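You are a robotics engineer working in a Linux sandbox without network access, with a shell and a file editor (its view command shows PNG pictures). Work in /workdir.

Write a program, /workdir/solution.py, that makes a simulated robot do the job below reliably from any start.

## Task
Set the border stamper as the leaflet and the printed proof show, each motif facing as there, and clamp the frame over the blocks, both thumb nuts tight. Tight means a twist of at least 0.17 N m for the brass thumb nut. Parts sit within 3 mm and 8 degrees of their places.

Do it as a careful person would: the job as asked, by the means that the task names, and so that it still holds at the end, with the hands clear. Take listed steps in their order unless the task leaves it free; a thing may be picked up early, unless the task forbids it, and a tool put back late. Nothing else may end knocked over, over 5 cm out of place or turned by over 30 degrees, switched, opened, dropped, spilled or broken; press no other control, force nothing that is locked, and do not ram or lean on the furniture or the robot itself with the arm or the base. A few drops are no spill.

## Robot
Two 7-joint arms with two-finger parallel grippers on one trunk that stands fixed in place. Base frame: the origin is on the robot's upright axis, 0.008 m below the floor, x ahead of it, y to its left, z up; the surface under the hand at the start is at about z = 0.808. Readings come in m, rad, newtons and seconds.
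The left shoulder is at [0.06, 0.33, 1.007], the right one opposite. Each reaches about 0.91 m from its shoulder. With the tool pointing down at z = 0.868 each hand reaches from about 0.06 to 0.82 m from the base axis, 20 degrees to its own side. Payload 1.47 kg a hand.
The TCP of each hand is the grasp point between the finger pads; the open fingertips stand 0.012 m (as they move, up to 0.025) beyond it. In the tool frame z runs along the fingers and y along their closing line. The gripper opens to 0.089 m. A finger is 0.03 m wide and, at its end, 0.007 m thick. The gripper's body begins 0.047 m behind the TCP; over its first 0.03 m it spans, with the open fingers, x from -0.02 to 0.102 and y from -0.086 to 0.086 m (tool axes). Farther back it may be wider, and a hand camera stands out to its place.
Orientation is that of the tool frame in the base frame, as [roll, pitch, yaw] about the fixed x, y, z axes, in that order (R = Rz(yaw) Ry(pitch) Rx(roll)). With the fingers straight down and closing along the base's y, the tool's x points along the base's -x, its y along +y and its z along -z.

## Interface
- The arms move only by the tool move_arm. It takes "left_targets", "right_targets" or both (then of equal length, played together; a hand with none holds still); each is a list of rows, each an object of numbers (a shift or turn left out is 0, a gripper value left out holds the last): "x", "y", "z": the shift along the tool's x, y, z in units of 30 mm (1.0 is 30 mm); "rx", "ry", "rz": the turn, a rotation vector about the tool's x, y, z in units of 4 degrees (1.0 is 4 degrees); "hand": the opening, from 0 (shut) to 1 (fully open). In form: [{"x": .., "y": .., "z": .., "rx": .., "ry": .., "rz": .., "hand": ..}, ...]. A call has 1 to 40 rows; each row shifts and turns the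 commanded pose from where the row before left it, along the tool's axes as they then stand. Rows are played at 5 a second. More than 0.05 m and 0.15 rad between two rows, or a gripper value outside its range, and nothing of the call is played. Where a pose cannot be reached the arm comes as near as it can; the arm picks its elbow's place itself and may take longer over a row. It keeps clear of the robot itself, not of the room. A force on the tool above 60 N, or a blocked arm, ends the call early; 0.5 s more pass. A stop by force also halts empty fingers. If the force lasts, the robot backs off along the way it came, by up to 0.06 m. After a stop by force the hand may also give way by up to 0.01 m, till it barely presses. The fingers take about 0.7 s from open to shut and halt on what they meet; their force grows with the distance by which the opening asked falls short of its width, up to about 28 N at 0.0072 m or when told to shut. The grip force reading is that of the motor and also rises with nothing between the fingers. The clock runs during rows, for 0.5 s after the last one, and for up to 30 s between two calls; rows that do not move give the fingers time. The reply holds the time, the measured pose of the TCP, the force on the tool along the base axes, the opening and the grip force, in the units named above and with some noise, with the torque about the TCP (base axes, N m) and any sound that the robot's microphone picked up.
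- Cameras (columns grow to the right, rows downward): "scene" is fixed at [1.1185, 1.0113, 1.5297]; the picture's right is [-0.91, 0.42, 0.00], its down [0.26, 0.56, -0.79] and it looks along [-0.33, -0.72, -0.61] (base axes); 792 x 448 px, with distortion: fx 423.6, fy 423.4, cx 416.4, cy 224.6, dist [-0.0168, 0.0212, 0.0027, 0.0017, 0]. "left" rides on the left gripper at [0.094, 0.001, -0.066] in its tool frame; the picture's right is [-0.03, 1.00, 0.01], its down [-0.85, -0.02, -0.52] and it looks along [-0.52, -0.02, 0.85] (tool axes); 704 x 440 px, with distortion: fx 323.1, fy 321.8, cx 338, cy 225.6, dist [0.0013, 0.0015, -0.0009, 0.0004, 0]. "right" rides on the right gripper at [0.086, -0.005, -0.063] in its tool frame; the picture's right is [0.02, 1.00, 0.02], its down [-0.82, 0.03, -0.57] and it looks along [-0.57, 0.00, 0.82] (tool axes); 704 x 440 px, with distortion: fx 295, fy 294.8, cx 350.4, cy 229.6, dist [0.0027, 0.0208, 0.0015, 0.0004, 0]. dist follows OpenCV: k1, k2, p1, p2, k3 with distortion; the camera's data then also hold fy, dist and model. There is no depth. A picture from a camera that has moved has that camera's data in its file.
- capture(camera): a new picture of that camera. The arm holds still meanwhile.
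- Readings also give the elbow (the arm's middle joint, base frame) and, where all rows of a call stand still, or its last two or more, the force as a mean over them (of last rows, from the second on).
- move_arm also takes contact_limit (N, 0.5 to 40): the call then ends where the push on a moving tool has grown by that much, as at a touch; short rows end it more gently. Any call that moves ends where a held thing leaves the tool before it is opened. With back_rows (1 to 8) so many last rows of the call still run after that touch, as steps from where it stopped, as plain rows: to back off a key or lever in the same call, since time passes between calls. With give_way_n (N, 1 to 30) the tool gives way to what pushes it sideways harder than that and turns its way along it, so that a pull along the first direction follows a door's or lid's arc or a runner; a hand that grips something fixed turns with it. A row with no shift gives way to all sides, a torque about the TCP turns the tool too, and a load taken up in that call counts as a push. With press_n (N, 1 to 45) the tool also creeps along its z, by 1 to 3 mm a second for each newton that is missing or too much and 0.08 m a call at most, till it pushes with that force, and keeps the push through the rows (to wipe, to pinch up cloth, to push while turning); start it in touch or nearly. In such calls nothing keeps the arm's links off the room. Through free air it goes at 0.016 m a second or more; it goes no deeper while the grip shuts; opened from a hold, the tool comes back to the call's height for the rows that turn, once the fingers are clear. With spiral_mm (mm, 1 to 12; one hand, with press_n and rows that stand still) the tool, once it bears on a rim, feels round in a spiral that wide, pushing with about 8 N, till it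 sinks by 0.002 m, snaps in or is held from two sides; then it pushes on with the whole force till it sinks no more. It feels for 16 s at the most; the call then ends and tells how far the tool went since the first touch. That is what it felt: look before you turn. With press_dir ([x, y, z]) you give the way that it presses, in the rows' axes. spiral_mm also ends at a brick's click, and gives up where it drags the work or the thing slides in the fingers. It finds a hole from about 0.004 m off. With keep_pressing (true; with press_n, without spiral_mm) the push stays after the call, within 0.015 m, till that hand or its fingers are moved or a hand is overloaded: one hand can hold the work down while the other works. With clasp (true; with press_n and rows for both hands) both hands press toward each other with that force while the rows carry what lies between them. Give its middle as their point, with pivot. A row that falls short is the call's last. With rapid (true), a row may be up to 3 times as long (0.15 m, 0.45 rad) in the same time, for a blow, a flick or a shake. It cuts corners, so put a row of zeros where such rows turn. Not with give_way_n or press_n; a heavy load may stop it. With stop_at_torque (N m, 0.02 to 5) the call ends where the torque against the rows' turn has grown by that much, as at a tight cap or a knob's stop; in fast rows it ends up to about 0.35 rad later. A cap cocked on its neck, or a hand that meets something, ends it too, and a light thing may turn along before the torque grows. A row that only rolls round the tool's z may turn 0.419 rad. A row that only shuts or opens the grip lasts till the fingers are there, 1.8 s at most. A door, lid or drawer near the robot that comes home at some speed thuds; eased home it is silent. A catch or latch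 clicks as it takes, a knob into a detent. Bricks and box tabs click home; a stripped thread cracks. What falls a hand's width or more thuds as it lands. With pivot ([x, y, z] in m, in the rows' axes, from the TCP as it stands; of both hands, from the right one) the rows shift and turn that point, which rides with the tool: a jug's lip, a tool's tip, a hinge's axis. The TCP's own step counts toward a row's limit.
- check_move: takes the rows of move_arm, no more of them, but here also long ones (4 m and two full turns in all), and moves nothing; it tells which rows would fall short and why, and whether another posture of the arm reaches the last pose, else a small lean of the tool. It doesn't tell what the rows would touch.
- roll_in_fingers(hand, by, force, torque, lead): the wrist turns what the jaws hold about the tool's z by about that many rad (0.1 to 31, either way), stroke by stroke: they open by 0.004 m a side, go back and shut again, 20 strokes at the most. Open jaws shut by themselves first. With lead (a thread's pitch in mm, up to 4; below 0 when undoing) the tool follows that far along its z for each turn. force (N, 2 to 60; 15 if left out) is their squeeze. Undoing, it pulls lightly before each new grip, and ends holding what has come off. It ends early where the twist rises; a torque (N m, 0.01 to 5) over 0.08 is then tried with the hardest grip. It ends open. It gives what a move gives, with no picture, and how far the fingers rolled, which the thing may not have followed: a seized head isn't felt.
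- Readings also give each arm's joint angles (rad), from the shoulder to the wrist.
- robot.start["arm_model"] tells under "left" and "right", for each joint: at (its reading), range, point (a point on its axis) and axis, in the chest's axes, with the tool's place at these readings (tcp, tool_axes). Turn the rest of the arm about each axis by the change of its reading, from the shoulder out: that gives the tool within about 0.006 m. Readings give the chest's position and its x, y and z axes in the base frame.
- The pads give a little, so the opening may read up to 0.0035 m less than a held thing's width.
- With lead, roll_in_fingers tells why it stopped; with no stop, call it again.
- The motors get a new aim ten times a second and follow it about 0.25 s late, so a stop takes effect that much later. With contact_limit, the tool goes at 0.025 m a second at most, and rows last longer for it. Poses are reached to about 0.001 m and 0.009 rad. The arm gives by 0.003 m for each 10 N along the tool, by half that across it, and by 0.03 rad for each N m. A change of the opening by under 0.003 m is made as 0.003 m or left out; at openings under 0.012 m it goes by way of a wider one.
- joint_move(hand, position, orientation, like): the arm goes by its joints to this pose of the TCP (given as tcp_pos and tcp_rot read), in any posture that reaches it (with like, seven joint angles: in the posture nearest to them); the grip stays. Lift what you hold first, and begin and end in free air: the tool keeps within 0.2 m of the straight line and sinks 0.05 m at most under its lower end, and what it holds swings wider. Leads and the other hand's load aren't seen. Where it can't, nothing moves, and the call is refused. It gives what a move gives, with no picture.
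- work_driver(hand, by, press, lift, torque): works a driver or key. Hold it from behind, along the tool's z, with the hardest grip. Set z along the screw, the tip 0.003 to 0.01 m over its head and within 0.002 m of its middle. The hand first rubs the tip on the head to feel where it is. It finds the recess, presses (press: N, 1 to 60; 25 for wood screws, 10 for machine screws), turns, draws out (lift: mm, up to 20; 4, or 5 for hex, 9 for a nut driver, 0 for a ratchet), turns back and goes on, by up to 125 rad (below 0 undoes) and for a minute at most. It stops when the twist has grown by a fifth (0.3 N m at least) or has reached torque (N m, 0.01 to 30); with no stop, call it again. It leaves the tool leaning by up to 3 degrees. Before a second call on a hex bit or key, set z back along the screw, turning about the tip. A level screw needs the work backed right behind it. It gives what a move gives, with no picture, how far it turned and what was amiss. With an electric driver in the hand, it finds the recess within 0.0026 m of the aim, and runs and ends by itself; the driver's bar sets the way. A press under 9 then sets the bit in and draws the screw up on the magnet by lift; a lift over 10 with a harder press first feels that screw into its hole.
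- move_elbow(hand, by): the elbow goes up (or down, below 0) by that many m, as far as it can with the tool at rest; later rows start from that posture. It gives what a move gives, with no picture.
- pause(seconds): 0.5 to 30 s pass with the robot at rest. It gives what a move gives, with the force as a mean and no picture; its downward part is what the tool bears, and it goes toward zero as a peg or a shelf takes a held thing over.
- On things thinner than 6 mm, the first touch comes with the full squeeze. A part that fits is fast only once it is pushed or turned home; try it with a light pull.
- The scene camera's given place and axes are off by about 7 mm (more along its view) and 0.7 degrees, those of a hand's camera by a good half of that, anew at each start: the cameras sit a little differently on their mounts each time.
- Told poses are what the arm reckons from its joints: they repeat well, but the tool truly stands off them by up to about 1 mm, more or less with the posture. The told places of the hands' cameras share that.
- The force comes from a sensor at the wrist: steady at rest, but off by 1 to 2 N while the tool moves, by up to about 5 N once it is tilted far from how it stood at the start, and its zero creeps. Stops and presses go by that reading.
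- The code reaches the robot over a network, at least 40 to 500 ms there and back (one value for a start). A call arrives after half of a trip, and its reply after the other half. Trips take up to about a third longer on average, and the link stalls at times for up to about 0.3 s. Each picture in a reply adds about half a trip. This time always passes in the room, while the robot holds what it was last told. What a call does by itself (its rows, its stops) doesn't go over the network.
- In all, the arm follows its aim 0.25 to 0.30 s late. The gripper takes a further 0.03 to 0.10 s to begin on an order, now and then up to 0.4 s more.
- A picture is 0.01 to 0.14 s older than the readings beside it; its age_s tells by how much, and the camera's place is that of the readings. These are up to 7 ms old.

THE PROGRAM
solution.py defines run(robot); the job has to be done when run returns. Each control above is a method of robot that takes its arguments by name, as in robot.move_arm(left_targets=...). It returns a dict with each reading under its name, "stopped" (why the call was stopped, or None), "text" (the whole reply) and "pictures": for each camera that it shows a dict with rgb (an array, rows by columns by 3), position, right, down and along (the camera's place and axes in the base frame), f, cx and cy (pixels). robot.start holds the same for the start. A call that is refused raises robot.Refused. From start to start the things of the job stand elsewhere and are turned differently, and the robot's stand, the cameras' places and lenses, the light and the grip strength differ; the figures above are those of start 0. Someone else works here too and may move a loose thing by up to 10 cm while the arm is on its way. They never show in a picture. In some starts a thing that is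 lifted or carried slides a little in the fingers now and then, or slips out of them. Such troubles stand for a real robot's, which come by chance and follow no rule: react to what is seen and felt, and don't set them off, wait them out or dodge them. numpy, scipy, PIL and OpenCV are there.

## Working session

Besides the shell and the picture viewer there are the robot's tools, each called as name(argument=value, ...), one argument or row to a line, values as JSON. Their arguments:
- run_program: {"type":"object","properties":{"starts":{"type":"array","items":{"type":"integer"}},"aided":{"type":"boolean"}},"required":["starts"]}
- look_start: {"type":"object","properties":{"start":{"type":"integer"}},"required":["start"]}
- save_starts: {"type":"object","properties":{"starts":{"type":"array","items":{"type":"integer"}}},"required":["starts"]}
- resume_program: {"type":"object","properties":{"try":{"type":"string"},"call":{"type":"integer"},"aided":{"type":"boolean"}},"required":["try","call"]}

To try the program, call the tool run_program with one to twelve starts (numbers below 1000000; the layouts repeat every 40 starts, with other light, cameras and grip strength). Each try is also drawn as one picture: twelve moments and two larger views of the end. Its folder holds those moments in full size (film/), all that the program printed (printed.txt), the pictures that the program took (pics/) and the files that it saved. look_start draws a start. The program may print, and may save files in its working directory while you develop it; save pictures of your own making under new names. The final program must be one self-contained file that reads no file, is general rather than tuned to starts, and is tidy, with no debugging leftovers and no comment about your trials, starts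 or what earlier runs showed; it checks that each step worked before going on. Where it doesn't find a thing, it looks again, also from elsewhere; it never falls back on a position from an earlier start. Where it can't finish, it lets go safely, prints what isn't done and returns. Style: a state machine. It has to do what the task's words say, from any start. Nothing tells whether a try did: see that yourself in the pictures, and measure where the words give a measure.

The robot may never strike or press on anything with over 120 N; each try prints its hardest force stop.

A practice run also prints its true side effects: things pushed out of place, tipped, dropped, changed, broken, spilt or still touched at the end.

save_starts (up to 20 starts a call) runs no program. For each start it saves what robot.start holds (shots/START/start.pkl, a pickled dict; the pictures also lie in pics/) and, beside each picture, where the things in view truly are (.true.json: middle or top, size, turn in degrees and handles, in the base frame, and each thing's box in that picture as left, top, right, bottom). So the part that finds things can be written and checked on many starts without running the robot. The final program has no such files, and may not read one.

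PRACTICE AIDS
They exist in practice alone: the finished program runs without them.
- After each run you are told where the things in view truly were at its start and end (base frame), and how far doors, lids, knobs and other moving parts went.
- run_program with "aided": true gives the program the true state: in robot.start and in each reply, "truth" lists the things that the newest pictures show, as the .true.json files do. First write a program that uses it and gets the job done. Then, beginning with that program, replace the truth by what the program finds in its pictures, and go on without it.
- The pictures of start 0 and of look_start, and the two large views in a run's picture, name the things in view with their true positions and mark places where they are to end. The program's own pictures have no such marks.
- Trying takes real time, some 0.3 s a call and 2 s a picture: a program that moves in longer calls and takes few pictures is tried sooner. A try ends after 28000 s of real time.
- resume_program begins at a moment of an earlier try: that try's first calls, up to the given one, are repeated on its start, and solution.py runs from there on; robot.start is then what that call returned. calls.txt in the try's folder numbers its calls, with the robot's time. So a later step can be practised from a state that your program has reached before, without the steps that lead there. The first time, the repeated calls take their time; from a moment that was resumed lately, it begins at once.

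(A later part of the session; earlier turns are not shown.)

```bash
cd /workdir && cat src/90_job.py src/50_hand.py
```

```text
# ---------------------------------------------------------------- the job

class State(enum.Enum):
    """Each state is run by the method of Job with its name in small letters, which gives the next state."""
    FIND_BED = enum.auto()
    SURVEY = enum.auto()
    STOW_FRAME = enum.auto()
    READ_PROOF = enum.auto()
    COUNT_PARTS = enum.auto()
    CLEAR_LANE = enum.auto()
    CHECK_LANE = enum.auto()
    PULL_BED = enum.auto()
    SET_BLOCK = enum.auto()
    CHECK_BLOCKS = enum.auto()
    PUT_FRAME = enum.auto()
    PUT_NUT = enum.auto()
    TIGHTEN_NUT = enum.auto()
    RETURN_BED = enum.auto()
    RECOVER = enum.auto()
    WITHDRAW = enum.auto()
    END = enum.auto()


class Job:
    """The state machine.

    The bed's far stud lies out of reach or hard by the leaflet, and the bed is too heavy to carry. So it is slid
    across the block board for the work, and slid back at the end. What is mounted on it is kept in bench.mounted:
    blocks under the number of their pocket, the frame under its name, nuts under the place of their stud.
    """
    MOST_SETBACKS, MOST_STEPS = 10, 250
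    LOOKOUTS = ((0.58, 0.3, 0), (0.42, 0.5, 0), (0.55, 0.05, -0.3))
    SEARCH_GRID = ((0.24, -0.15), (0.42, -0.16), (0.45, 0.02), (0.26, 0.03), (0.56, -0.1), (0.08, -0.14),
                   (0.08, 0.06), (0.36, 0.13))

    def __init__(self, robot):
        self.robot = robot
        self.hands = [Hand(robot, "left"), Hand(robot, "right")]
        self.bench = self.worker = self.planner = None
        self.row, self.work_place, self.pulled, self.tight = [], None, False, set()
        self.interrupted, self.setbacks = None, collections.Counter()

    def run(self):
        state = State.FIND_BED
        for steps in itertools.count():
            if state is State.END:
                break
            state = self.step(state if steps < self.MOST_STEPS else State.WITHDRAW)
        undone = [what for _, what in self.undone()]
        print("Not done: " + "; ".join(undone) + "." if undone else "The stamper is set and clamped.")

    def step(self, state):
        try:
            return getattr(self, state.name.lower())()
        except (Setback, Stuck, self.robot.Refused) as trouble:
            print(f"{state.name}: {trouble}")
            stage = tuple(self.undone())
            self.setbacks[stage] += 1
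            if state is State.WITHDRAW:
                return State.END
            if isinstance(trouble, Stuck) or self.setbacks[stage] > self.MOST_SETBACKS:
                return State.WITHDRAW
            if state in (State.FIND_BED, State.SURVEY):
                return State.FIND_BED
            if state is not State.RECOVER:
                self.interrupted = state
            return State.RECOVER

    def undone(self):
        """What is left to do, in its order: the state that begins on it, and a description."""
        mounted = self.bench.mounted if self.bench else {}
        empty = sum(pocket not in mounted for pocket in range(len(POCKETS)))
        steps = [(not self.row, State.READ_PROOF, "the proof is not read"),
                 (empty, State.SET_BLOCK if self.pulled else State.CLEAR_LANE, f"{empty} blocks are not set"),
                 ("frame" not in mounted, State.CHECK_BLOCKS, "the frame is not on"),
                 (len(self.tight) < 2, State.PUT_NUT, f"{2 - len(self.tight)} of the nuts are not tight"),
                 (self.pulled, State.RETURN_BED, "the stamper is not back in its place")]
        return [(state, what) for left, state, what in steps if left]

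    # ---- finding everything

    def find_bed(self):
        left, right = self.hands
        right.move(tool_pose((0.4, -0.33, 1.18), yaw_of(right.pose)), right.rest)
        left.move(tool_pose((0.4, 0.33, 1.18), yaw_of(left.pose)))
        for x, y, heading in self.LOOKOUTS:
            left.move(tool_pose((x, y, 1.2), heading, 0.7), opening=OPEN)
            bed = find_long(SHAPES["bed"], [left.look()], shift(x + 0.07, y, 0.8 + BED_TOP), 0.8, 1.0, leeway(5, 6, 0, 1))
            if bed.fit > LEAST_FIT:
                bed.pose = bed.pose @ turn(Z * np.pi * (place_of(bed.pose) @ bed.pose[:3, 1] < 0))
                self.bench = Bench(bed)
                self.worker = Worker(self.hands, self.bench)
                self.planner = self.worker.planner
                return State.SURVEY
        raise Stuck("the bed is not in sight")

    def survey(self):
        bench, worker = self.bench, self.worker
        views = worker.look_round(place_of(bench.at(0, -0.07)))
        bench.frame = find_long(SHAPES["frame"], views, bench.at(0, -0.08, 24 * MM), 0.6, 0.55, leeway(4, 5, 2, 1))
        if bench.frame.fit < LEAST_FIT:
            bench.frame = worker.find_again(SHAPES["frame"], place_of(bench.at(0.1, -0.1)))
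        if not worker.measure_bed(views, leeway(4, 5, 0, 1)):
            raise Setback("the bed is not where it seemed to be")
        bench.home = levelled(bench.bed.pose)
        size = np.array([PROOF_LENGTH, PROOF_WIDTH])
        bench.proof, proof_contrast = find_board(views, bench.at(0, -0.12), size - 3 * MM, size + 3 * MM)
        views = [view for x in (0.29, 0.47) for view in worker.look_round(place_of(bench.at(x, -0.07)))]
        bench.board, contrast = find_board(views, bench.at(0.33, -0.07), (0.18, 0.14), (0.28, 0.23))
        if min(contrast, proof_contrast) < 0.25:
            raise Setback("one of the boards is not in sight")
        worker.note_parts(views, place_of(bench.at(0.38, -0.07)), 0.5)
        bench.cup = find_cup(worker.look_round(place_of(bench.at(0.56, 0.06, CUP_TOP)), count=1), bench.at(0.56, 0.06))
        return State.STOW_FRAME

    def stow_frame(self):
        """The frame goes onto its rests, where it covers neither bed nor proof."""
        frame, worker = self.bench.frame, self.worker
        rests = self.planner.rests(frame)
        if not any(np.less(gap(frame.pose, pose), (12 * MM, 4 * DEG)).all() for pose, _ in rests):
            worker.put_down(worker.take(frame, lambda: self.planner.transfer(frame, rests, worker.hand)).pose)
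        return State.COUNT_PARTS if self.row else State.READ_PROOF

    def read_proof(self):
        proof = self.bench.proof
        for x, count in ((0, 2), (0.04, 3), (-0.04, 3)):
            row = read_proof(self.worker.look_round(apply(proof.pose, (x, -0.02, 0)), count=count), proof)
            if len(row) == len(POCKETS):
                self.row = row
                return State.COUNT_PARTS
        raise Setback("the proof cannot be read")

    def count_parts(self):
        """Looks at doubtful parts from near, then all over the table, till every part is known."""
        bench = self.bench
        needed = collections.Counter([kind for kind, _ in self.row] + ["nut", "nut"])

        def known():
            return collections.Counter(part.kind for part in [*bench.loose, *bench.mounted.values()])

        looks = [(part.middle, CLOSE) for part in sorted(bench.loose, key=lambda part: part.fit)
                 if known()[part.kind] > needed[part.kind]]
        for spot, fineness in looks + [(place_of(bench.at(x, y)), WIDE) for x, y in self.SEARCH_GRID]:
            if needed - known():
                self.worker.scan(spot, fineness)
        return self.undone()[0][0]

    # ---- bringing the bed within reach

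    def lane(self):
        """The way that the bed has yet to go, and the parts that lie in it."""
        if self.work_place is None:
            self.work_place = self.planner.work_place()
        if self.work_place is None:
            raise Stuck("the bed cannot be brought within reach")
        lane = self.planner.lane(self.planner.haul(self.bench.bed.pose, self.work_place))
        return lane, [part for part in self.bench.loose if clearance(part.boxes, lane) < 0]

    def clear_lane(self):
        lane, parts = self.lane()
        if not parts:
            return State.CHECK_LANE
        self.worker.put_aside(parts, lane)
        return State.CLEAR_LANE

    def check_lane(self):
        self.worker.scan(apply(self.work_place, 0.04 * X), WIDE)
        return State.CLEAR_LANE if self.lane()[1] else State.PULL_BED

    def pull_bed(self):
        self.worker.haul(self.work_place)
        self.pulled = True
        return State.SET_BLOCK

    # ---- the leaflet's steps

    def set_block(self):
        bench, worker = self.bench, self.worker
        pocket = next((k for k in range(len(POCKETS)) if k not in bench.mounted), None)
        if pocket is None:
            return State.CHECK_BLOCKS
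        kind, quarters = self.row[pocket]
        seat = worker.fetch(kind, flat_pose((POCKETS[pocket], 0, POCKET_FLOOR), quarters * np.pi / 2))
        if seat is not None:
            worker.mount(pocket, seat)
        return State.SET_BLOCK

    def check_blocks(self):
        self.worker.inspect(range(len(POCKETS)))
        return State.PUT_FRAME

    def put_frame(self):
        worker = self.worker
        worker.measure_stowed_frame()
        seat = worker.fetch("frame", shift(z=FRAME_SEAT))
        if seat is None:
            return State.PUT_FRAME
        worker.mount("frame", seat)
        worker.inspect(["frame"])
        return State.PUT_NUT

    def put_nut(self):
        worker = self.worker
        stud = next(x for x in STUDS if x not in self.tight)
        if stud not in self.bench.mounted:
            seat = worker.fetch("nut", shift(stud, 0, NUT_PERCH))
            if seat is None:
                return State.PUT_NUT
            worker.mount(stud, seat)
        return State.TIGHTEN_NUT

    def tighten_nut(self):
        stud = next(x for x in STUDS if x not in self.tight)
        self.worker.screw(stud)
        self.tight.add(stud)
        return State.PUT_NUT if len(self.tight) < len(STUDS) else State.RETURN_BED

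    def return_bed(self):
        self.worker.haul(self.bench.home)
        self.pulled = False
        return State.WITHDRAW

    # ---- trouble, and the end

    def recover(self):
        """Frees the hand and finds out anew how things lie round it."""
        bench, worker = self.bench, self.worker
        spot = np.r_[place_of(worker.hand.pose)[:2], bench.home[2, 3]]
        worker.free_hand()
        worker.refind_bed()
        if self.interrupted in (State.STOW_FRAME, State.READ_PROOF, State.PUT_FRAME):
            bench.frame = None
            bench.mounted.pop("frame", None)
            bench.frame = worker.find_again(SHAPES["frame"], spot)
            return State.STOW_FRAME
        for stud in set(STUDS) & set(bench.mounted) - self.tight:
            worker.inspect([stud])
        worker.scan(spot, WIDE)
        return State.COUNT_PARTS

    def withdraw(self):
        if self.worker:
            self.worker.free_hand(at_once=True)
            self.worker.travel(self.worker.hand, self.worker.hand.rest)
        return State.END


def run(robot):
    Job(robot).run()
# ---------------------------------------------------------------- the arms

OPEN = 0.089
FINGER_WIDTH = 0.031


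def fingertip(opening):
    """How far the fingertips stand beyond the TCP; they ride on swinging links."""
    return np.sqrt(0.055 ** 2 - (opening / 2 - 0.0089) ** 2) - 0.0297


def finger_boxes(opening):
    """Tips, shanks and links of both fingers, in the tool's axes."""
    tip = fingertip(opening)
    return [Box.slab(FINGER_WIDTH, outer - inner, tip - back, tip - front,
                     y=side * (opening + inner + outer) / 2)
            for side in (1, -1)
            for inner, outer, front, back in ((0, 0.007, 0, 0.015), (0, 0.014, 0.015, 0.037),
                                              (0, 0.024, 0.037, 0.05), (0, 0.045, 0.05, 0.08))]


def hand_boxes(opening):
    """Fingers, body, camera and wrist."""
    return finger_boxes(opening) + [Box.slab(0.05, 0.1 + 0.8 * opening, -0.08, -0.047),
                                    Box.slab(0.11, 0.1, -0.11, -0.047, x=0.055), Box.slab(0.1, 0.1, -0.3, -0.077)]


def finger_shape(opening):
    """The edges of the fingers that stand against the background in the hand's camera."""
    shape, tip = Shape("fingers", MM), fingertip(opening) * Z
    for side, path in itertools.product((1, -1), ([(-14, 0, -20), (-14, 0, -5)], [(-10, 0, -1.9), (10, 0, -1.9)],
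                                                  [(15, 2.2, -2), (15, 6.8, -2)], [(15, 7.1, -3), (15, 7.1, -15)])):
        shape.line((np.array(path) * MM + opening / 2 * Y) * (1, side, 1) + tip)
    return shape


def tool_pose(position, heading, lean=0.0):
    """The tool pointing down, its camera side towards heading, its fingers leaning out that way."""
    return flat_pose(position, heading) @ turn(X * np.pi) @ turn(Y * lean)


class Arm:
    """Tells the posture in which an arm, with its elbow up, holds the tool at a pose."""

    def __init__(self, model, chest):
        points, axes = np.array(model["point"]), np.array(model["axis"])
        tool_z = unit(np.array(model["tcp"]) - points[6])
        hand = np.array(model["tcp"]) - points[5]
        self.shoulder = points[1] + chest
        self.upper = np.linalg.norm(points[3] - points[1])
        self.fore = np.linalg.norm(points[5] - points[3])
        self.hand_length = hand @ tool_z
        self.hand_offset = np.linalg.norm(np.cross(hand, tool_z))
        self.upper_kink = np.arccos(abs(unit(points[3] - points[1]) @ axes[2]))
        self.fore_kink = np.arccos(abs(unit(points[5] - points[3]) @ axes[4]))
        self.sense = np.sign(axes[6] @ tool_z)

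    def posture(self, poses):
        """Joint angles, and the distance from shoulder to wrist."""
        tool_x, tool_z = poses[..., :3, 0], poses[..., :3, 2]
        flange = place_of(poses) - self.hand_length * tool_z - self.shoulder
        forearm = unit(flange * (1, 1, 0))
        for _ in range(8):
            outward = unit(forearm - dot(forearm, tool_z)[..., None] * tool_z)
            wrist = flange - self.hand_offset * outward
            span = np.linalg.norm(wrist, axis=-1)
            rise = np.arcsin(wrist[..., 2] / span)
            drop = rise - self._corner(self.fore, span, self.upper) - self.fore_kink
            ahead = unit(wrist * (1, 1, 0))
            forearm = ahead * np.cos(drop)[..., None] + Z * np.sin(drop)[..., None]
        lift = rise + self._corner(self.upper, span, self.fore) + self.upper_kink
        side = np.cross(Z, ahead)
        joints = np.stack([
            self.sense * np.arctan2(ahead[..., 1], ahead[..., 0]),
            np.pi / 2 - lift,
            np.zeros_like(lift),
            lift - drop,
            self.sense * np.arctan2(dot(tool_z, side), dot(tool_z, np.cross(side, forearm))),
            np.arccos(np.clip(dot(forearm, tool_z), -1, 1)),
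            self.sense * np.arctan2(dot(np.cross(outward, tool_x), tool_z), dot(outward, tool_x))], -1)
        return joints, span

    @staticmethod
    def _corner(a, b, opposite):
        return np.arccos(np.clip((a * a + b * b - opposite * opposite) / (2 * a * b), -1, 1))

    def plumb(self, position):
        """The tool pointing straight down, with the wrist in the middle of its range."""
        return tool_pose(position, np.arctan2(*(position - self.shoulder)[1::-1]))

    def ease(self, poses):
        """1 for a pose well within reach, falling through 0 at the limits."""
        joints, span = self.posture(poses)
        margins = [(self.upper + self.fore - 0.009 - span) / 0.04, (span - 0.17) / 0.05,
                   (joints[..., 5] - 0.3) / 0.3, (1.7 - abs(joints[..., 4])) / 0.5,
                   (2.75 - abs(joints[..., 6])) / 0.7]
        return np.minimum(np.min(margins, axis=0), 1)

    def drawn_in(self, pose):
        """The pose, brought as far towards the shoulder as it takes to be within reach."""
        inward = unit((self.shoulder - place_of(pose)) * (1, 1, 0))
        poses = np.array([shift(*inward * by) @ pose for by in np.arange(0, 0.2, 0.005)])
        return poses[np.argmax(self.ease(poses) > -0.1)]


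def camera_pose(picture):
    axes = np.array([picture[axis] for axis in ("right", "down", "along")]).T
    return shift(*picture["position"]) @ turn(Rotation.from_matrix(axes).as_rotvec())


class Hand:
    """Moves one hand and keeps its latest readings; load is what it holds, posed in the tool's axes."""

    def __init__(self, robot, name):
        self.robot, self.name, self.reading = robot, name, robot.start
        self.arm = Arm(robot.start["arm_model"][name], np.array(robot.start["chest position"]))
        self.side = np.sign(self.arm.shoulder[1])
        self.rest = tool_pose((0.25, self.side * 0.52, 1.17), self.side * 0.8)
        self.ready = tool_pose((0.45, self.side * 0.33, 1.18), 0)
        self.finger_pictures = [robot.start["pictures"][name]]
        self.focal = self.finger_pictures[0]["f"]
        self.told_mount = self.mount = inv(self.pose) @ camera_pose(self.finger_pictures[0])
        self.load = None

    def read(self, key):
        return np.array(self.reading[f"{self.name}_{key}"])

    @property
    def pose(self):
        return shift(*self.read("tcp_pos")) @ turn(Rotation.from_euler("xyz", self.read("tcp_rot")).as_rotvec())

    @property
    def opening(self):
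        return float(self.read("grip_width"))

    @property
    def twisted(self):
        """Whether the shoulder has wound far off the posture that Arm reckons with."""
        return abs(self.read("joint angles")[0] - self.arm.posture(self.pose)[0][0]) > 1.3

    def untwist(self):
        self.call("joint_move", hand=self.name, position=place_of(self.ready).tolist(),
                  orientation=Rotation.from_matrix(self.ready[:3, :3]).as_euler("xyz").tolist(),
                  like=self.arm.posture(self.ready)[0].tolist())

    def call(self, control, **arguments):
        self.reading = getattr(self.robot, control)(**arguments)
        return self.reading["stopped"]

    def rows(self, rows, **options):
        return self.call("move_arm", **{f"{self.name}_targets": rows}, **options)

    def follow(self, poses, opening=None, **options):
        """Runs through closely spaced poses; gives the reason if it was stopped."""
        rows = []
        for before, after in zip([self.pose] + poses, poses):
            step = inv(before) @ after
            values = np.r_[place_of(step) / 0.03, turn_of(step) / (4 * DEG)]
            rows.append(dict(zip(("x", "y", "z", "rx", "ry", "rz"), map(float, values))))
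        if opening is not None:
            rows[0]["hand"] = float(min(opening / OPEN, 1))
        for first in range(0, len(rows), 40):
            stopped = self.rows(rows[first:first + 40], **options)
            if stopped:
                return stopped
        return None

    def way(self, start, goal, pace=0.04, roll=None):
        """Poses from start to goal, turning the way round that the wrist's range allows."""
        lean = swing(start[:3, 2], goal[:3, 2])
        twist = turn_of(inv(turn(lean) @ start) @ goal)[2]
        rolls = self.arm.posture(np.array([start, goal]))[0][:, 6]
        wanted = self.arm.sense * (rolls[1] - (rolls[0] if roll is None else roll))
        twist = wanted + wrap(twist - wanted)
        travel = place_of(goal) - place_of(start)
        count = int(np.ceil(max(np.linalg.norm(travel) / pace, np.hypot(np.linalg.norm(lean), twist) / 0.14, 1)))
        rotation = shift(*-place_of(start)) @ start
        return [shift(*place_of(start) + s * travel) @ turn(s * lean) @ rotation @ turn(s * twist * Z)
                for s in np.arange(1, count + 1) / count]

    def path(self, goals, pace):
        poses = self.way(self.pose, goals[0], pace, self.read("joint angles")[6])
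        return poses + [pose for start, goal in zip(goals, goals[1:]) for pose in self.way(start, goal, pace)]

    def move(self, *goals, pace=0.04, opening=None, **options):
        """Goes through free air by straight legs."""
        stopped = self.follow(self.path(goals, pace), opening, **options)
        distance, angle = gap(self.pose, goals[-1])
        if stopped or distance > 0.012 or angle > 0.08:
            raise Setback(f"the {self.name} hand did not arrive: {stopped or 'out of reach'}")

    def settle(self, goal, within=0.4 * MM):
        """Corrects what is left of a move's error."""
        for _ in range(4):
            distance, angle = gap(self.pose, goal)
            if np.linalg.norm((place_of(self.pose) - place_of(goal))[:2]) < within and distance < 2 * MM and angle < 0.012:
                return
            self.move(goal, pace=0.01)

    def feel(self, *goals, force=3.0, pace=0.003):
        """Goes slowly by straight legs; tells whether it touched something on the way."""
        return bool(self.follow(self.path(goals, pace), contact_limit=force))

    def feel_round(self):
        """Presses down in a spiral till the load sinks into a hole."""
        self.rows([{}] * 3, press_n=8, spiral_mm=3, press_dir=(-self.pose[2, :3]).tolist())

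    def grip(self, opening):
        self.rows([{"hand": float(min(opening / OPEN, 1))}])

    def roll(self, by, lead, force=15, **options):
        """Turns what is between the fingers; gives how far they rolled and whether the twist stopped them."""
        rolled, stopped = 0.0, None
        for _ in range(int(abs(by) / 10) + 1):
            if not stopped and rolled < abs(by) - 0.2:
                stroke = float(np.sign(by) * min(abs(by) - rolled, 15))
                stopped = self.call("roll_in_fingers", hand=self.name, by=stroke, force=force, lead=lead / MM, **options)
                rolled += abs(self.reading["fingers rolled"])
        return rolled, "torque" in (stopped or "")

    @property
    def holds(self):
        return self.load is not None and self.opening > 8 * MM

    def check_hold(self):
        if not self.holds:
            raise Setback(f"the {self.load.kind} has slipped out of the fingers")

    def boxes(self, opening=None):
        """Hand and load, in the tool's axes; with an opening, also the hand as it will be then."""
        return hand_boxes(self.opening) + (hand_boxes(opening) if opening else []) + (self.load.boxes if self.load else [])

    def look(self):
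        self.call("pause", seconds=0.5)
        picture = self.robot.capture(camera=self.name)["pictures"][self.name]
        if self.opening > OPEN - 0.6 * MM and len(self.finger_pictures) < 4:
            self._calibrate(picture)
        return View(picture, self.pose @ self.mount, placed(finger_boxes(self.opening), self.pose))

    def _calibrate(self, picture):
        """Finds how the camera truly sits, by the open fingers in the mean of several pictures."""
        self.finger_pictures.append(picture)
        mean = dict(picture, rgb=np.mean([other["rgb"] for other in self.finger_pictures], 0))
        views, fingers = [View(mean, self.told_mount)], finger_shape(self.opening)
        rough = search(fingers, np.eye(4), views, leeway(5, 5), sigmas=(6, 4, 3, 2, 1.4, 1, 0, 0))
        self.mount = inv(refine(fingers, rough, views, leeway(3, 3, 0.25, 0.25))) @ self.told_mount
```

```bash
cd /workdir && cat src/60_bench.py src/70_plan.py
```

```text
# ---------------------------------------------------------------- what is known of the table

class Bench:
    """Where the things are.

    home is the pose in which the bed was found: its x runs from the leaflet towards the blocks,
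    its y towards the back of the table, and its origin lies on the table top.
    """
    TABLE = Box.slab(3, 3, -0.5, 0)
    KEPT_CLEAR = [Box.slab(0.5, 1, 0, 0.28, x=-0.445),         # the leaflet's side
                  Box.slab(2, 0.5, 0, 0.21, y=0.42),           # the back, with iron and sprayer
                  Box.slab(0.7, 0.4, 0, 0.02, x=-0.15, y=0.28)]  # the ironing pad
    LOW_CLUTTER = Box.slab(2, 0.5, 0, 0.047, y=0.27)

    def __init__(self, bed):
        self.bed, self.home = bed, levelled(bed.pose)
        self.frame = self.proof = self.board = self.cup = None
        self.loose = []
        self.mounted = {}

    def at(self, x, y, z=0.0):
        return self.home @ shift(x, y, z)

    @property
    def boards(self):
        return [board for board in (self.proof, self.board) if board]

    def level(self, points):
        """The height of the table or board under the points."""
        on_board = np.any([board.distance(points, 2) < 0 for board in self.boards], 0)
        return self.home[2, 3] + BOARD_TOP * on_board

    def stands(self, part):
        """Whether a part stands upright on the table or on a board."""
        return tilt_of(part.pose) < DEG and abs(part.pose[2, 3] - self.level(part.middle)) < MM

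    def remember(self, thing):
        if thing.kind == "frame":
            self.frame = thing
        else:
            self.loose.append(thing)

    def forget(self, thing):
        self.loose = [part for part in self.loose if part is not thing]
        if thing is self.frame:
            self.frame = None

    @property
    def stamper(self):
        return Stamper(self.mounted.values())

    def stamper_boxes(self):
        return placed(self.stamper.boxes, self.bed.pose)

    def on_bed(self, key):
        return Thing(self.mounted[key].kind, self.bed.pose @ self.mounted[key].pose)

    def fixtures(self):
        """Boxes of all that is not to be touched, the table itself aside."""
        boxes = placed(self.KEPT_CLEAR, self.home) + self.boards
        if self.proof:
            boxes += [Box.slab(10 * MM, 48 * MM, 0, REST_TOP, x, 25 * MM).at(self.proof.pose) for x in (-88 * MM, 88 * MM)]
        if self.cup is not None:
            boxes += [Box.slab(0.084, 0.036, 0, CUP_TOP).at(flat_pose(self.cup, k * np.pi / 4)) for k in range(4)]
        return boxes

    def lying_boxes(self, without=None):
        return [box for thing in self.loose + [self.frame] if thing and thing is not without for box in thing.boxes]

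    def obstacles(self, without=None):
        stamper = [] if without is self.bed else self.stamper_boxes()
        return [self.TABLE.at(self.home)] + self.fixtures() + stamper + self.lying_boxes(without)

    def hiders(self, near, without=None):
        """Boxes that may hide something within a hand's width of a point."""
        boxes = self.stamper_boxes() + self.lying_boxes(without)
        return [box for box in boxes if 2 * MM < box.distance(near) < 0.1]

    def free_spots(self, part, shunned=()):
        """A few spots, well apart, where the part can stand with room for the fingers; each with its cost."""
        spots = apply(self.home, raised(grid(np.arange(-0.1, 0.55, 0.006), np.arange(-0.22, 0.03, 0.006)), 0))
        front = max(apply(inv(self.home), self.board.corners())[:, 1].min(), -0.2)
        edges = np.array([board.distance(spots, 2) for board in self.boards])
        flat = ((edges < -22 * MM) | (edges > 30 * MM)).all(0)
        flat &= (edges < 0).any(0) | (apply(inv(self.home), spots)[:, 1] > front + 0.01) & (apply(inv(self.home), spots)[:, 1] < 0)
        others = [box for box in self.obstacles(part)[1:] if not any(box is board for board in self.boards)]
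        room = np.min([box.distance(spots, 2) for box in others + list(shunned)], 0)
        costs = (45 * MM - room).clip(0, None) / 0.02 + np.linalg.norm(spots - part.middle, axis=1)
        costs += 2 * np.linalg.norm(spots[:, :2] - BETWEEN_HANDS, axis=1)
        chosen = []
        for index in np.argsort(costs):
            if flat[index] and room[index] > 25 * MM and all(np.linalg.norm(spots[index] - spots[k]) > 0.05 for k in chosen):
                chosen.append(index)
        return [(np.r_[spots[index, :2], self.level(spots[index])], costs[index]) for index in chosen[:7]]


# ---------------------------------------------------------------- planning

BETWEEN_HANDS = (0.45, 0.0)
SPARE = 12 * MM
HOVER = 55 * MM
HEEL = -170 * MM
UNDERSIDE = np.array([(x, y, 2 * MM * (abs(x) < -HEEL - MM))
                      for x, y in grid(np.linspace(HEEL, -HEEL, 86), (-BED_WIDTH / 2, 0, BED_WIDTH / 2))])


@dataclass(eq=False)
class Grasp:
    """The tool's pose in the axes of the thing that it grips."""
    pose: np.ndarray
    width: float
    cost: float
    mounts: bool


def grasp(width, lowest, heading, lean, along=0.0, cost=0.0, mounts=False, axes=np.eye(4)):
    """A grasp with the lowest corner of the fingers at that height; mounts tells if the thing can be mounted so."""
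    height = lowest + 9 * MM * np.cos(lean) + 15 * MM * abs(np.sin(lean))
    pose = axes @ tool_pose((along, 0, height), heading, lean) @ shift(z=9 * MM - fingertip(width))
    return Grasp(pose, width, cost + 0.3 * abs(lean), mounts)


@functools.cache
def grasps_of(kind):
    if kind == "bed":
        return [grasp(BED_WIDTH, 2 * MM, heading, lean, STUDS[1])
                for heading, lean in grid((0, 180), (-10, 0, 10, 20, 30, 40, 50)) * DEG]
    if kind == "frame":
        return [grasp(FRAME_WIDTH, lowest * MM, heading * DEG, lean * DEG, along * MM, abs(along) / 80 + lowest / 50, lowest > 0)
                for lowest, heading, lean, along in grid((1.5, -3), (0, 180), (0, 12, 24, 36, 48), np.arange(-90, 91, 15))]
    ways = grid(np.arange(0, 360, 30 if kind == "nut" else 90), np.arange(-90, 91, 15)) * DEG
    over = shift(z=NUT_TOP if kind == "nut" else 8 * MM) @ turn(X * np.pi)
    if kind == "nut":
        return ([grasp(NUT, 8 * MM, *way, mounts=True) for way in ways if not way[1]]
                + [grasp(NUT, 3 * MM, *way, axes=axes) for way in ways for axes in (np.eye(4), over)])
    return ([grasp(BODY, FLANGE_TOP + 3.5 * MM, *way, mounts=abs(way[1]) < 50 * DEG) for way in ways]
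            + [grasp(FLANGE, -2 * MM, *way, axes=over) for way in ways])


@functools.cache
def viewpoints():
    """Camera poses a unit away from the origin, which they show a little above the middle; and their headings."""
    ways = grid(*[np.arange(-0.78, 0.8, 0.13)] * 2, np.arange(0, 360, 20) * DEG)
    sights = unit(raised(ways[:, :2], 1))
    return np.array([shift(*sight) @ turn(swing(Z, sight)) @ turn(Z * (heading - np.pi / 2)) @ turn(X * (np.pi - 0.12))
                     for sight, heading in zip(sights, ways[:, 2])]), ways[:, 2]


def awkwardness(hand, tools, above=HOVER):
    """The cost of tool poses and of the poses above them; infinite where they are not to be had."""
    tilt, slope = np.arccos(np.clip(-tools[..., 2, 2], -1, 1)), np.arcsin(np.clip(abs(tools[..., 2, 1]), 0, 1))
    costs, sound = np.full(tilt.shape, np.inf), (tilt < 56 * DEG) & (slope < 25 * DEG) & (tools[..., 2, 0] > -0.5)
    ease = np.minimum(hand.arm.ease(tools[sound]), hand.arm.ease(lifted(tools[sound], above)))
    costs[sound] = np.where(ease > 0, (tilt + 3 * slope)[sound] + 0.6 * (1 - ease) ** 2, np.inf)
    return costs


@dataclass
class Transfer:
    """A way to carry a thing to a pose; final unless that is only a stop on the way to a goal."""
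    hand: Hand
    grasp: Grasp
    pose: np.ndarray
    final: bool
    cost: float


class Planner:
    """Chooses hands, grasps and places."""

    def __init__(self, bench, hands):
        self.bench, self.hands = bench, hands

    def rests(self, thing, shunned=(), tilts=(0, 25)):
        """Poses in which a loose thing can be put down, each with its cost; from a slight tilt it falls upright."""
        if thing.kind == "frame":
            return [(self.bench.proof.pose @ flat_pose((x, 25 * MM, REST_TOP), yaw), abs(x) * 5)
                    for x, yaw in grid((0, 15 * MM, 30 * MM), (0, np.pi))]
        shape, rests = SHAPES[thing.kind], []
        spots = self.bench.free_spots(thing, shunned)
        for tilt, yaw, side in grid(tilts, np.arange(0, 360, 30), np.arange(0, 360, 90)) * DEG:
            if tilt or not side:
                pose = turn(Z * yaw) @ turn(Y * tilt) @ turn(Z * side) @ shift(*-shape.middle)
                pose = lifted(pose, -apply(pose, shape.points)[:, 2].min())
                rests += [(flat_pose(spot, yaw_of(self.bench.home)) @ pose, cost + 2 * min(tilt, 0.6)) for spot, cost in spots]
        return rests

    def transfer(self, thing, goals, active, mounting=False, shunned=()):
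        """The best way to take a thing to one of the goals, or else to a place from which there is one."""
        grasps = grasps_of(thing.kind)
        grips = np.array([one.pose for one in grasps])
        obstacles = self.bench.obstacles(thing)

        def cramp(pose, index):
            room = clearance(placed(hand_boxes(grasps[index].width + SPARE), pose @ grips[index]), obstacles)
            return np.inf if room < 0 else max(0.0, 1 - room / (4 * MM))

        def costs_at(places):
            poses, costs = map(np.array, zip(*places))
            return np.array([awkwardness(hand, poses[:, None] @ grips) + costs[:, None] for hand in self.hands])

        def cheapest(places, costs, final):
            least, choice = np.inf, None
            for hand, place, index in zip(*np.unravel_index(np.argsort(costs, None)[:400], costs.shape)):
                if costs[hand, place, index] >= least:
                    break
                cost = costs[hand, place, index] + cramp(places[place][0], index)
                if cost < least:
                    least, choice = cost, Transfer(self.hands[hand], grasps[index], places[place][0], final, cost)
            return choice

        if not goals:
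            return None
        picking = costs_at([(thing.pose, 0)])
        for costs, hand in zip(picking, self.hands):
            rolls = hand.arm.posture(thing.pose @ grips)[0][:, 6]
            costs += 0.05 * abs(rolls - hand.read("joint angles")[6]) if hand is active else 0.6
        for index in np.flatnonzero(np.isfinite(picking).any((0, 1))):
            picking[..., index] += cramp(thing.pose, index) + grasps[index].cost
        putting = costs_at(goals) + [0 if one.mounts or not mounting else np.inf for one in grasps]
        direct = cheapest(goals, picking + putting, True)
        stops = [] if direct else self.rests(thing, shunned, (0,) if mounting else (90 if thing.kind == "nut" else 100,))
        if not stops:
            return direct
        onward = putting.min(1)
        for hand, index in np.argwhere(np.isfinite(onward)):
            onward[hand, index] += cramp(goals[putting[hand, :, index].argmin()][0], index) + grasps[index].cost
        stopping = costs_at(stops)
        return cheapest(stops, picking + stopping + (stopping + onward[:, None]).min((0, 2))[:, None], False)

    def unloading(self, hand):
        """A pose in which the hand can put its load down as it holds it."""
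        thing = Thing(hand.load.kind, hand.pose @ hand.load.pose)
        options = [(awkwardness(hand, pose @ inv(hand.load.pose)) + cost, pose) for pose, cost in self.rests(thing)]
        for cost, pose in sorted(options, key=lambda option: option[0]):
            boxes = placed(hand_boxes(hand.opening + SPARE), pose @ inv(hand.load.pose))
            if np.isfinite(cost) and clearance(boxes, self.bench.obstacles()) > 0:
                return pose
        raise Setback(f"there is no room for the {thing.kind}")

    def route(self, hand, goal, opening=None):
        """Poses by which the hand gets to a goal: the lowest way that is clear and within reach."""
        def over(pose, z):
            return hand.arm.drawn_in(at_height(pose, max(pose[2, 3], z)))

        def room(pose):
            return clearance(placed(boxes, pose), obstacles)

        boxes, obstacles, routes = hand.boxes(opening), self.bench.obstacles(), []
        wanted = min(12 * MM, room(hand.pose) - MM, room(goal) - MM)
        for rise in (0, 0.025, 0.06, 0.12, 0.22):
            z = min(hand.pose[2, 3], goal[2, 3]) + rise
            stops = [over(hand.pose, z), over(goal, z)][:2 * bool(rise)] + [goal]
            poses = hand.path(stops, 0.02)
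            flaw = max(wanted - min(map(room, poses)), 0) - 0.01 * min(hand.arm.ease(np.array(poses)).min() + 0.15, 0)
            if flaw <= 0:
                return stops
            routes.append((flaw, stops))
        return min(routes, key=lambda route: route[0])[1]

    def outlook(self, target, fineness, active, earlier=()):
        """A hand and its pose for a picture of the target, that fine per pixel, from another side than earlier ones."""
        cameras, headings = viewpoints()
        sights, options = place_of(cameras), []
        costs = 2 * (1 - sights[:, 2]) + 0.2 * abs(wrap(headings - yaw_of(self.bench.home) - np.pi / 2)) ** 2
        for view in earlier:
            apart = np.arccos((sights @ unit(place_of(view.camera) - target)).clip(-1, 1))
            costs = costs + 12 * (25 * DEG - apart).clip(0, None)
        for hand in self.hands:
            tools = cameras @ inv(hand.mount)
            tools[:, :3, 3] += target + sights * (fineness * hand.focal - 1)
            ease = hand.arm.ease(tools)
            total = costs + 0.4 * (1 - ease) ** 2 + 0.8 * (hand is not active)
            options += [(total[k], hand, tools[k]) for k in np.flatnonzero((ease > 0.1) & (tools[:, 2, 2] < -0.45))]
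        obstacles = self.bench.obstacles() + [Bench.LOW_CLUTTER.at(self.bench.home)]
        for _, hand, tool in sorted(options, key=lambda option: option[0]):
            if clearance(placed(hand_boxes(OPEN), tool), obstacles) > 15 * MM:
                return hand, tool
        return None

    def pitched_bed(self, pose, pitch):
        """The bed over a level pose, with its near end raised by that angle, let down till it touches."""
        pose = pose @ shift(HEEL) @ turn(-Y * pitch) @ shift(-HEEL)
        underside = apply(pose, UNDERSIDE)
        return lifted(pose, (self.bench.level(underside) - underside[:, 2]).max())

    def resting_bed(self, pose):
        """The bed as it comes to lie at a place, maybe with one end on a board."""
        return min((self.pitched_bed(levelled(pose), pitch) for pitch in np.arange(0, 3, 0.05) * DEG), key=lambda one: one[2, 3])

    def raised_bed(self, pose, share):
        """The bed with its near end raised, by that share of what it takes to clear the block board."""
        above = UNDERSIDE[self.bench.board.distance(apply(pose, UNDERSIDE), 2) < 6 * MM, 0]
        pitch = np.arctan2(BOARD_TOP + 2 * MM, above.min(initial=1) - HEEL)
        return self.pitched_bed(pose, np.clip(pitch, 3 * DEG, 12 * DEG) * share)

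    def haul(self, start, goal):
        """Poses of the bed as it is raised at its near end, swung about its heel, slid, swung again and lowered."""
        heels = [apply(pose, HEEL * X) for pose in (start, goal)]
        run = (heels[1] - heels[0]) * np.sign((heels[1] - heels[0]) @ start[:3, 0])
        course = np.arctan2(run[1], run[0]) if np.linalg.norm(run) > 0.1 else yaw_of(start)
        stages = np.array([(*heels[end][:2], wrap(yaw - course), share) for end, yaw, share in (
            (0, yaw_of(start), 0), (0, yaw_of(start), 1), (0, course, 1),
            (1, course, 1), (1, yaw_of(goal), 1), (1, yaw_of(goal), 0))])
        steps = [stages[:1]] + [np.linspace(a, b, int(np.linalg.norm((b - a) * (1, 1, 0.4, 0.08)) / 0.008) + 2)[1:]
                                for a, b in zip(stages, stages[1:])]
        return np.array([self.raised_bed(flat_pose((x, y, 0), course + yaw) @ shift(-HEEL), share)
                         for x, y, yaw, share in np.concatenate(steps)])

    def hauler(self, poses):
        """The cost of taking the bed through the poses, and the hand and grasp that do it best."""
        options = [(awkwardness(hand, poses[::3] @ one.pose, 0.02).max() + one.cost, hand, one)
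                   for hand in self.hands for one in grasps_of("bed")]
        beside = [box for box in self.bench.fixtures() + (self.bench.frame.boxes if self.bench.frame else [])
                  if box is not self.bench.board]

        def cramped(cost, hand, one):
            boxes = placed(hand_boxes(one.width), one.pose) + SHAPES["bed"].boxes[:1]
            room = min(clearance(placed(boxes, pose), beside) for pose in [*poses[4::4], poses[-1]])
            return cost + max(1 - room / (10 * MM), 0) ** 2 * 4, hand, one

        options.sort(key=lambda option: option[0])
        return min([cramped(*option) for option in options[:3] if np.isfinite(option[0])] or options,
                   key=lambda option: option[0])

    def lane(self, poses):
        """Boxes round all that the bed and the fingers sweep."""
        swept = [Box.slab(BED_LENGTH + 0.03, BED_WIDTH + 0.03, -6 * MM, 0.1), Box.slab(0.08, 0.11, -6 * MM, 0.1, STUDS[1])]
        return [box.at(pose) for pose in [*poses[::3], poses[-1]] for box in swept]

    def discomfort(self, pose):
        """The cost of working with the bed at a pose; infinite unless it lies firm and both studs are within reach."""
        bench, along = self.bench, np.arange(0, 0.1, 0.004)
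        spots = apply(pose, raised(grid(along, (-10 * MM, 10 * MM)), 0)[:, None] * [(1, 1, 0), (-1, 1, 0)])
        firm = along[(bench.board.distance(spots, 2) < 0).reshape(len(along), -1).all(1)].max(initial=0)
        studs = apply(pose, [(x, 0, 0.075) for x in STUDS])
        ease = np.max([[hand.arm.ease(hand.arm.plumb(stud)) for stud in studs] for hand in self.hands], 0).min()
        if firm < 45 * MM or ease < 0 or bench.cup is not None and np.linalg.norm((studs[1] - bench.cup)[:2]) < 0.11:
            return np.inf
        return 3 * (1 - firm / 0.1) ** 2 + 2 * (1 - ease) ** 2

    def work_place(self):
        """A pose for the bed across the block board, with its heel off the board; None if it can be taken to none."""
        bench, options = self.bench, []
        for x, y, yaw in grid(np.arange(0.1, 0.22, 0.012), np.arange(-0.024, 0.025, 0.008), np.arange(-39, 7, 3) * DEG):
            pose = bench.home @ flat_pose((x, y, 0), yaw) @ shift(-HEEL)
            if bench.board.distance(apply(pose, UNDERSIDE[:3]), 2).min() > 38 * MM:
                strip = Box.slab(BED_LENGTH + 0.06, BED_WIDTH + 0.06, 0, 0.1).at(pose)
                crowd = sum(strip.distance(part.middle, 2) < 0 for part in bench.loose)
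                squeeze = max(1 - clearance(placed(SHAPES["bed"].boxes, pose), [bench.proof]) / (12 * MM), 0)
                options.append((self.discomfort(pose) + 0.15 * crowd + 4 * squeeze + 15 * abs(y), pose))
        least, choice = np.inf, None
        for rank, (cost, pose) in enumerate(sorted(options, key=lambda option: option[0])):
            if cost >= least or rank > 25 and least < cost + 3:
                break
            cost += self.hauler(self.haul(bench.bed.pose, pose))[0]
            if cost < least:
                least, choice = cost, pose
        return choice
```

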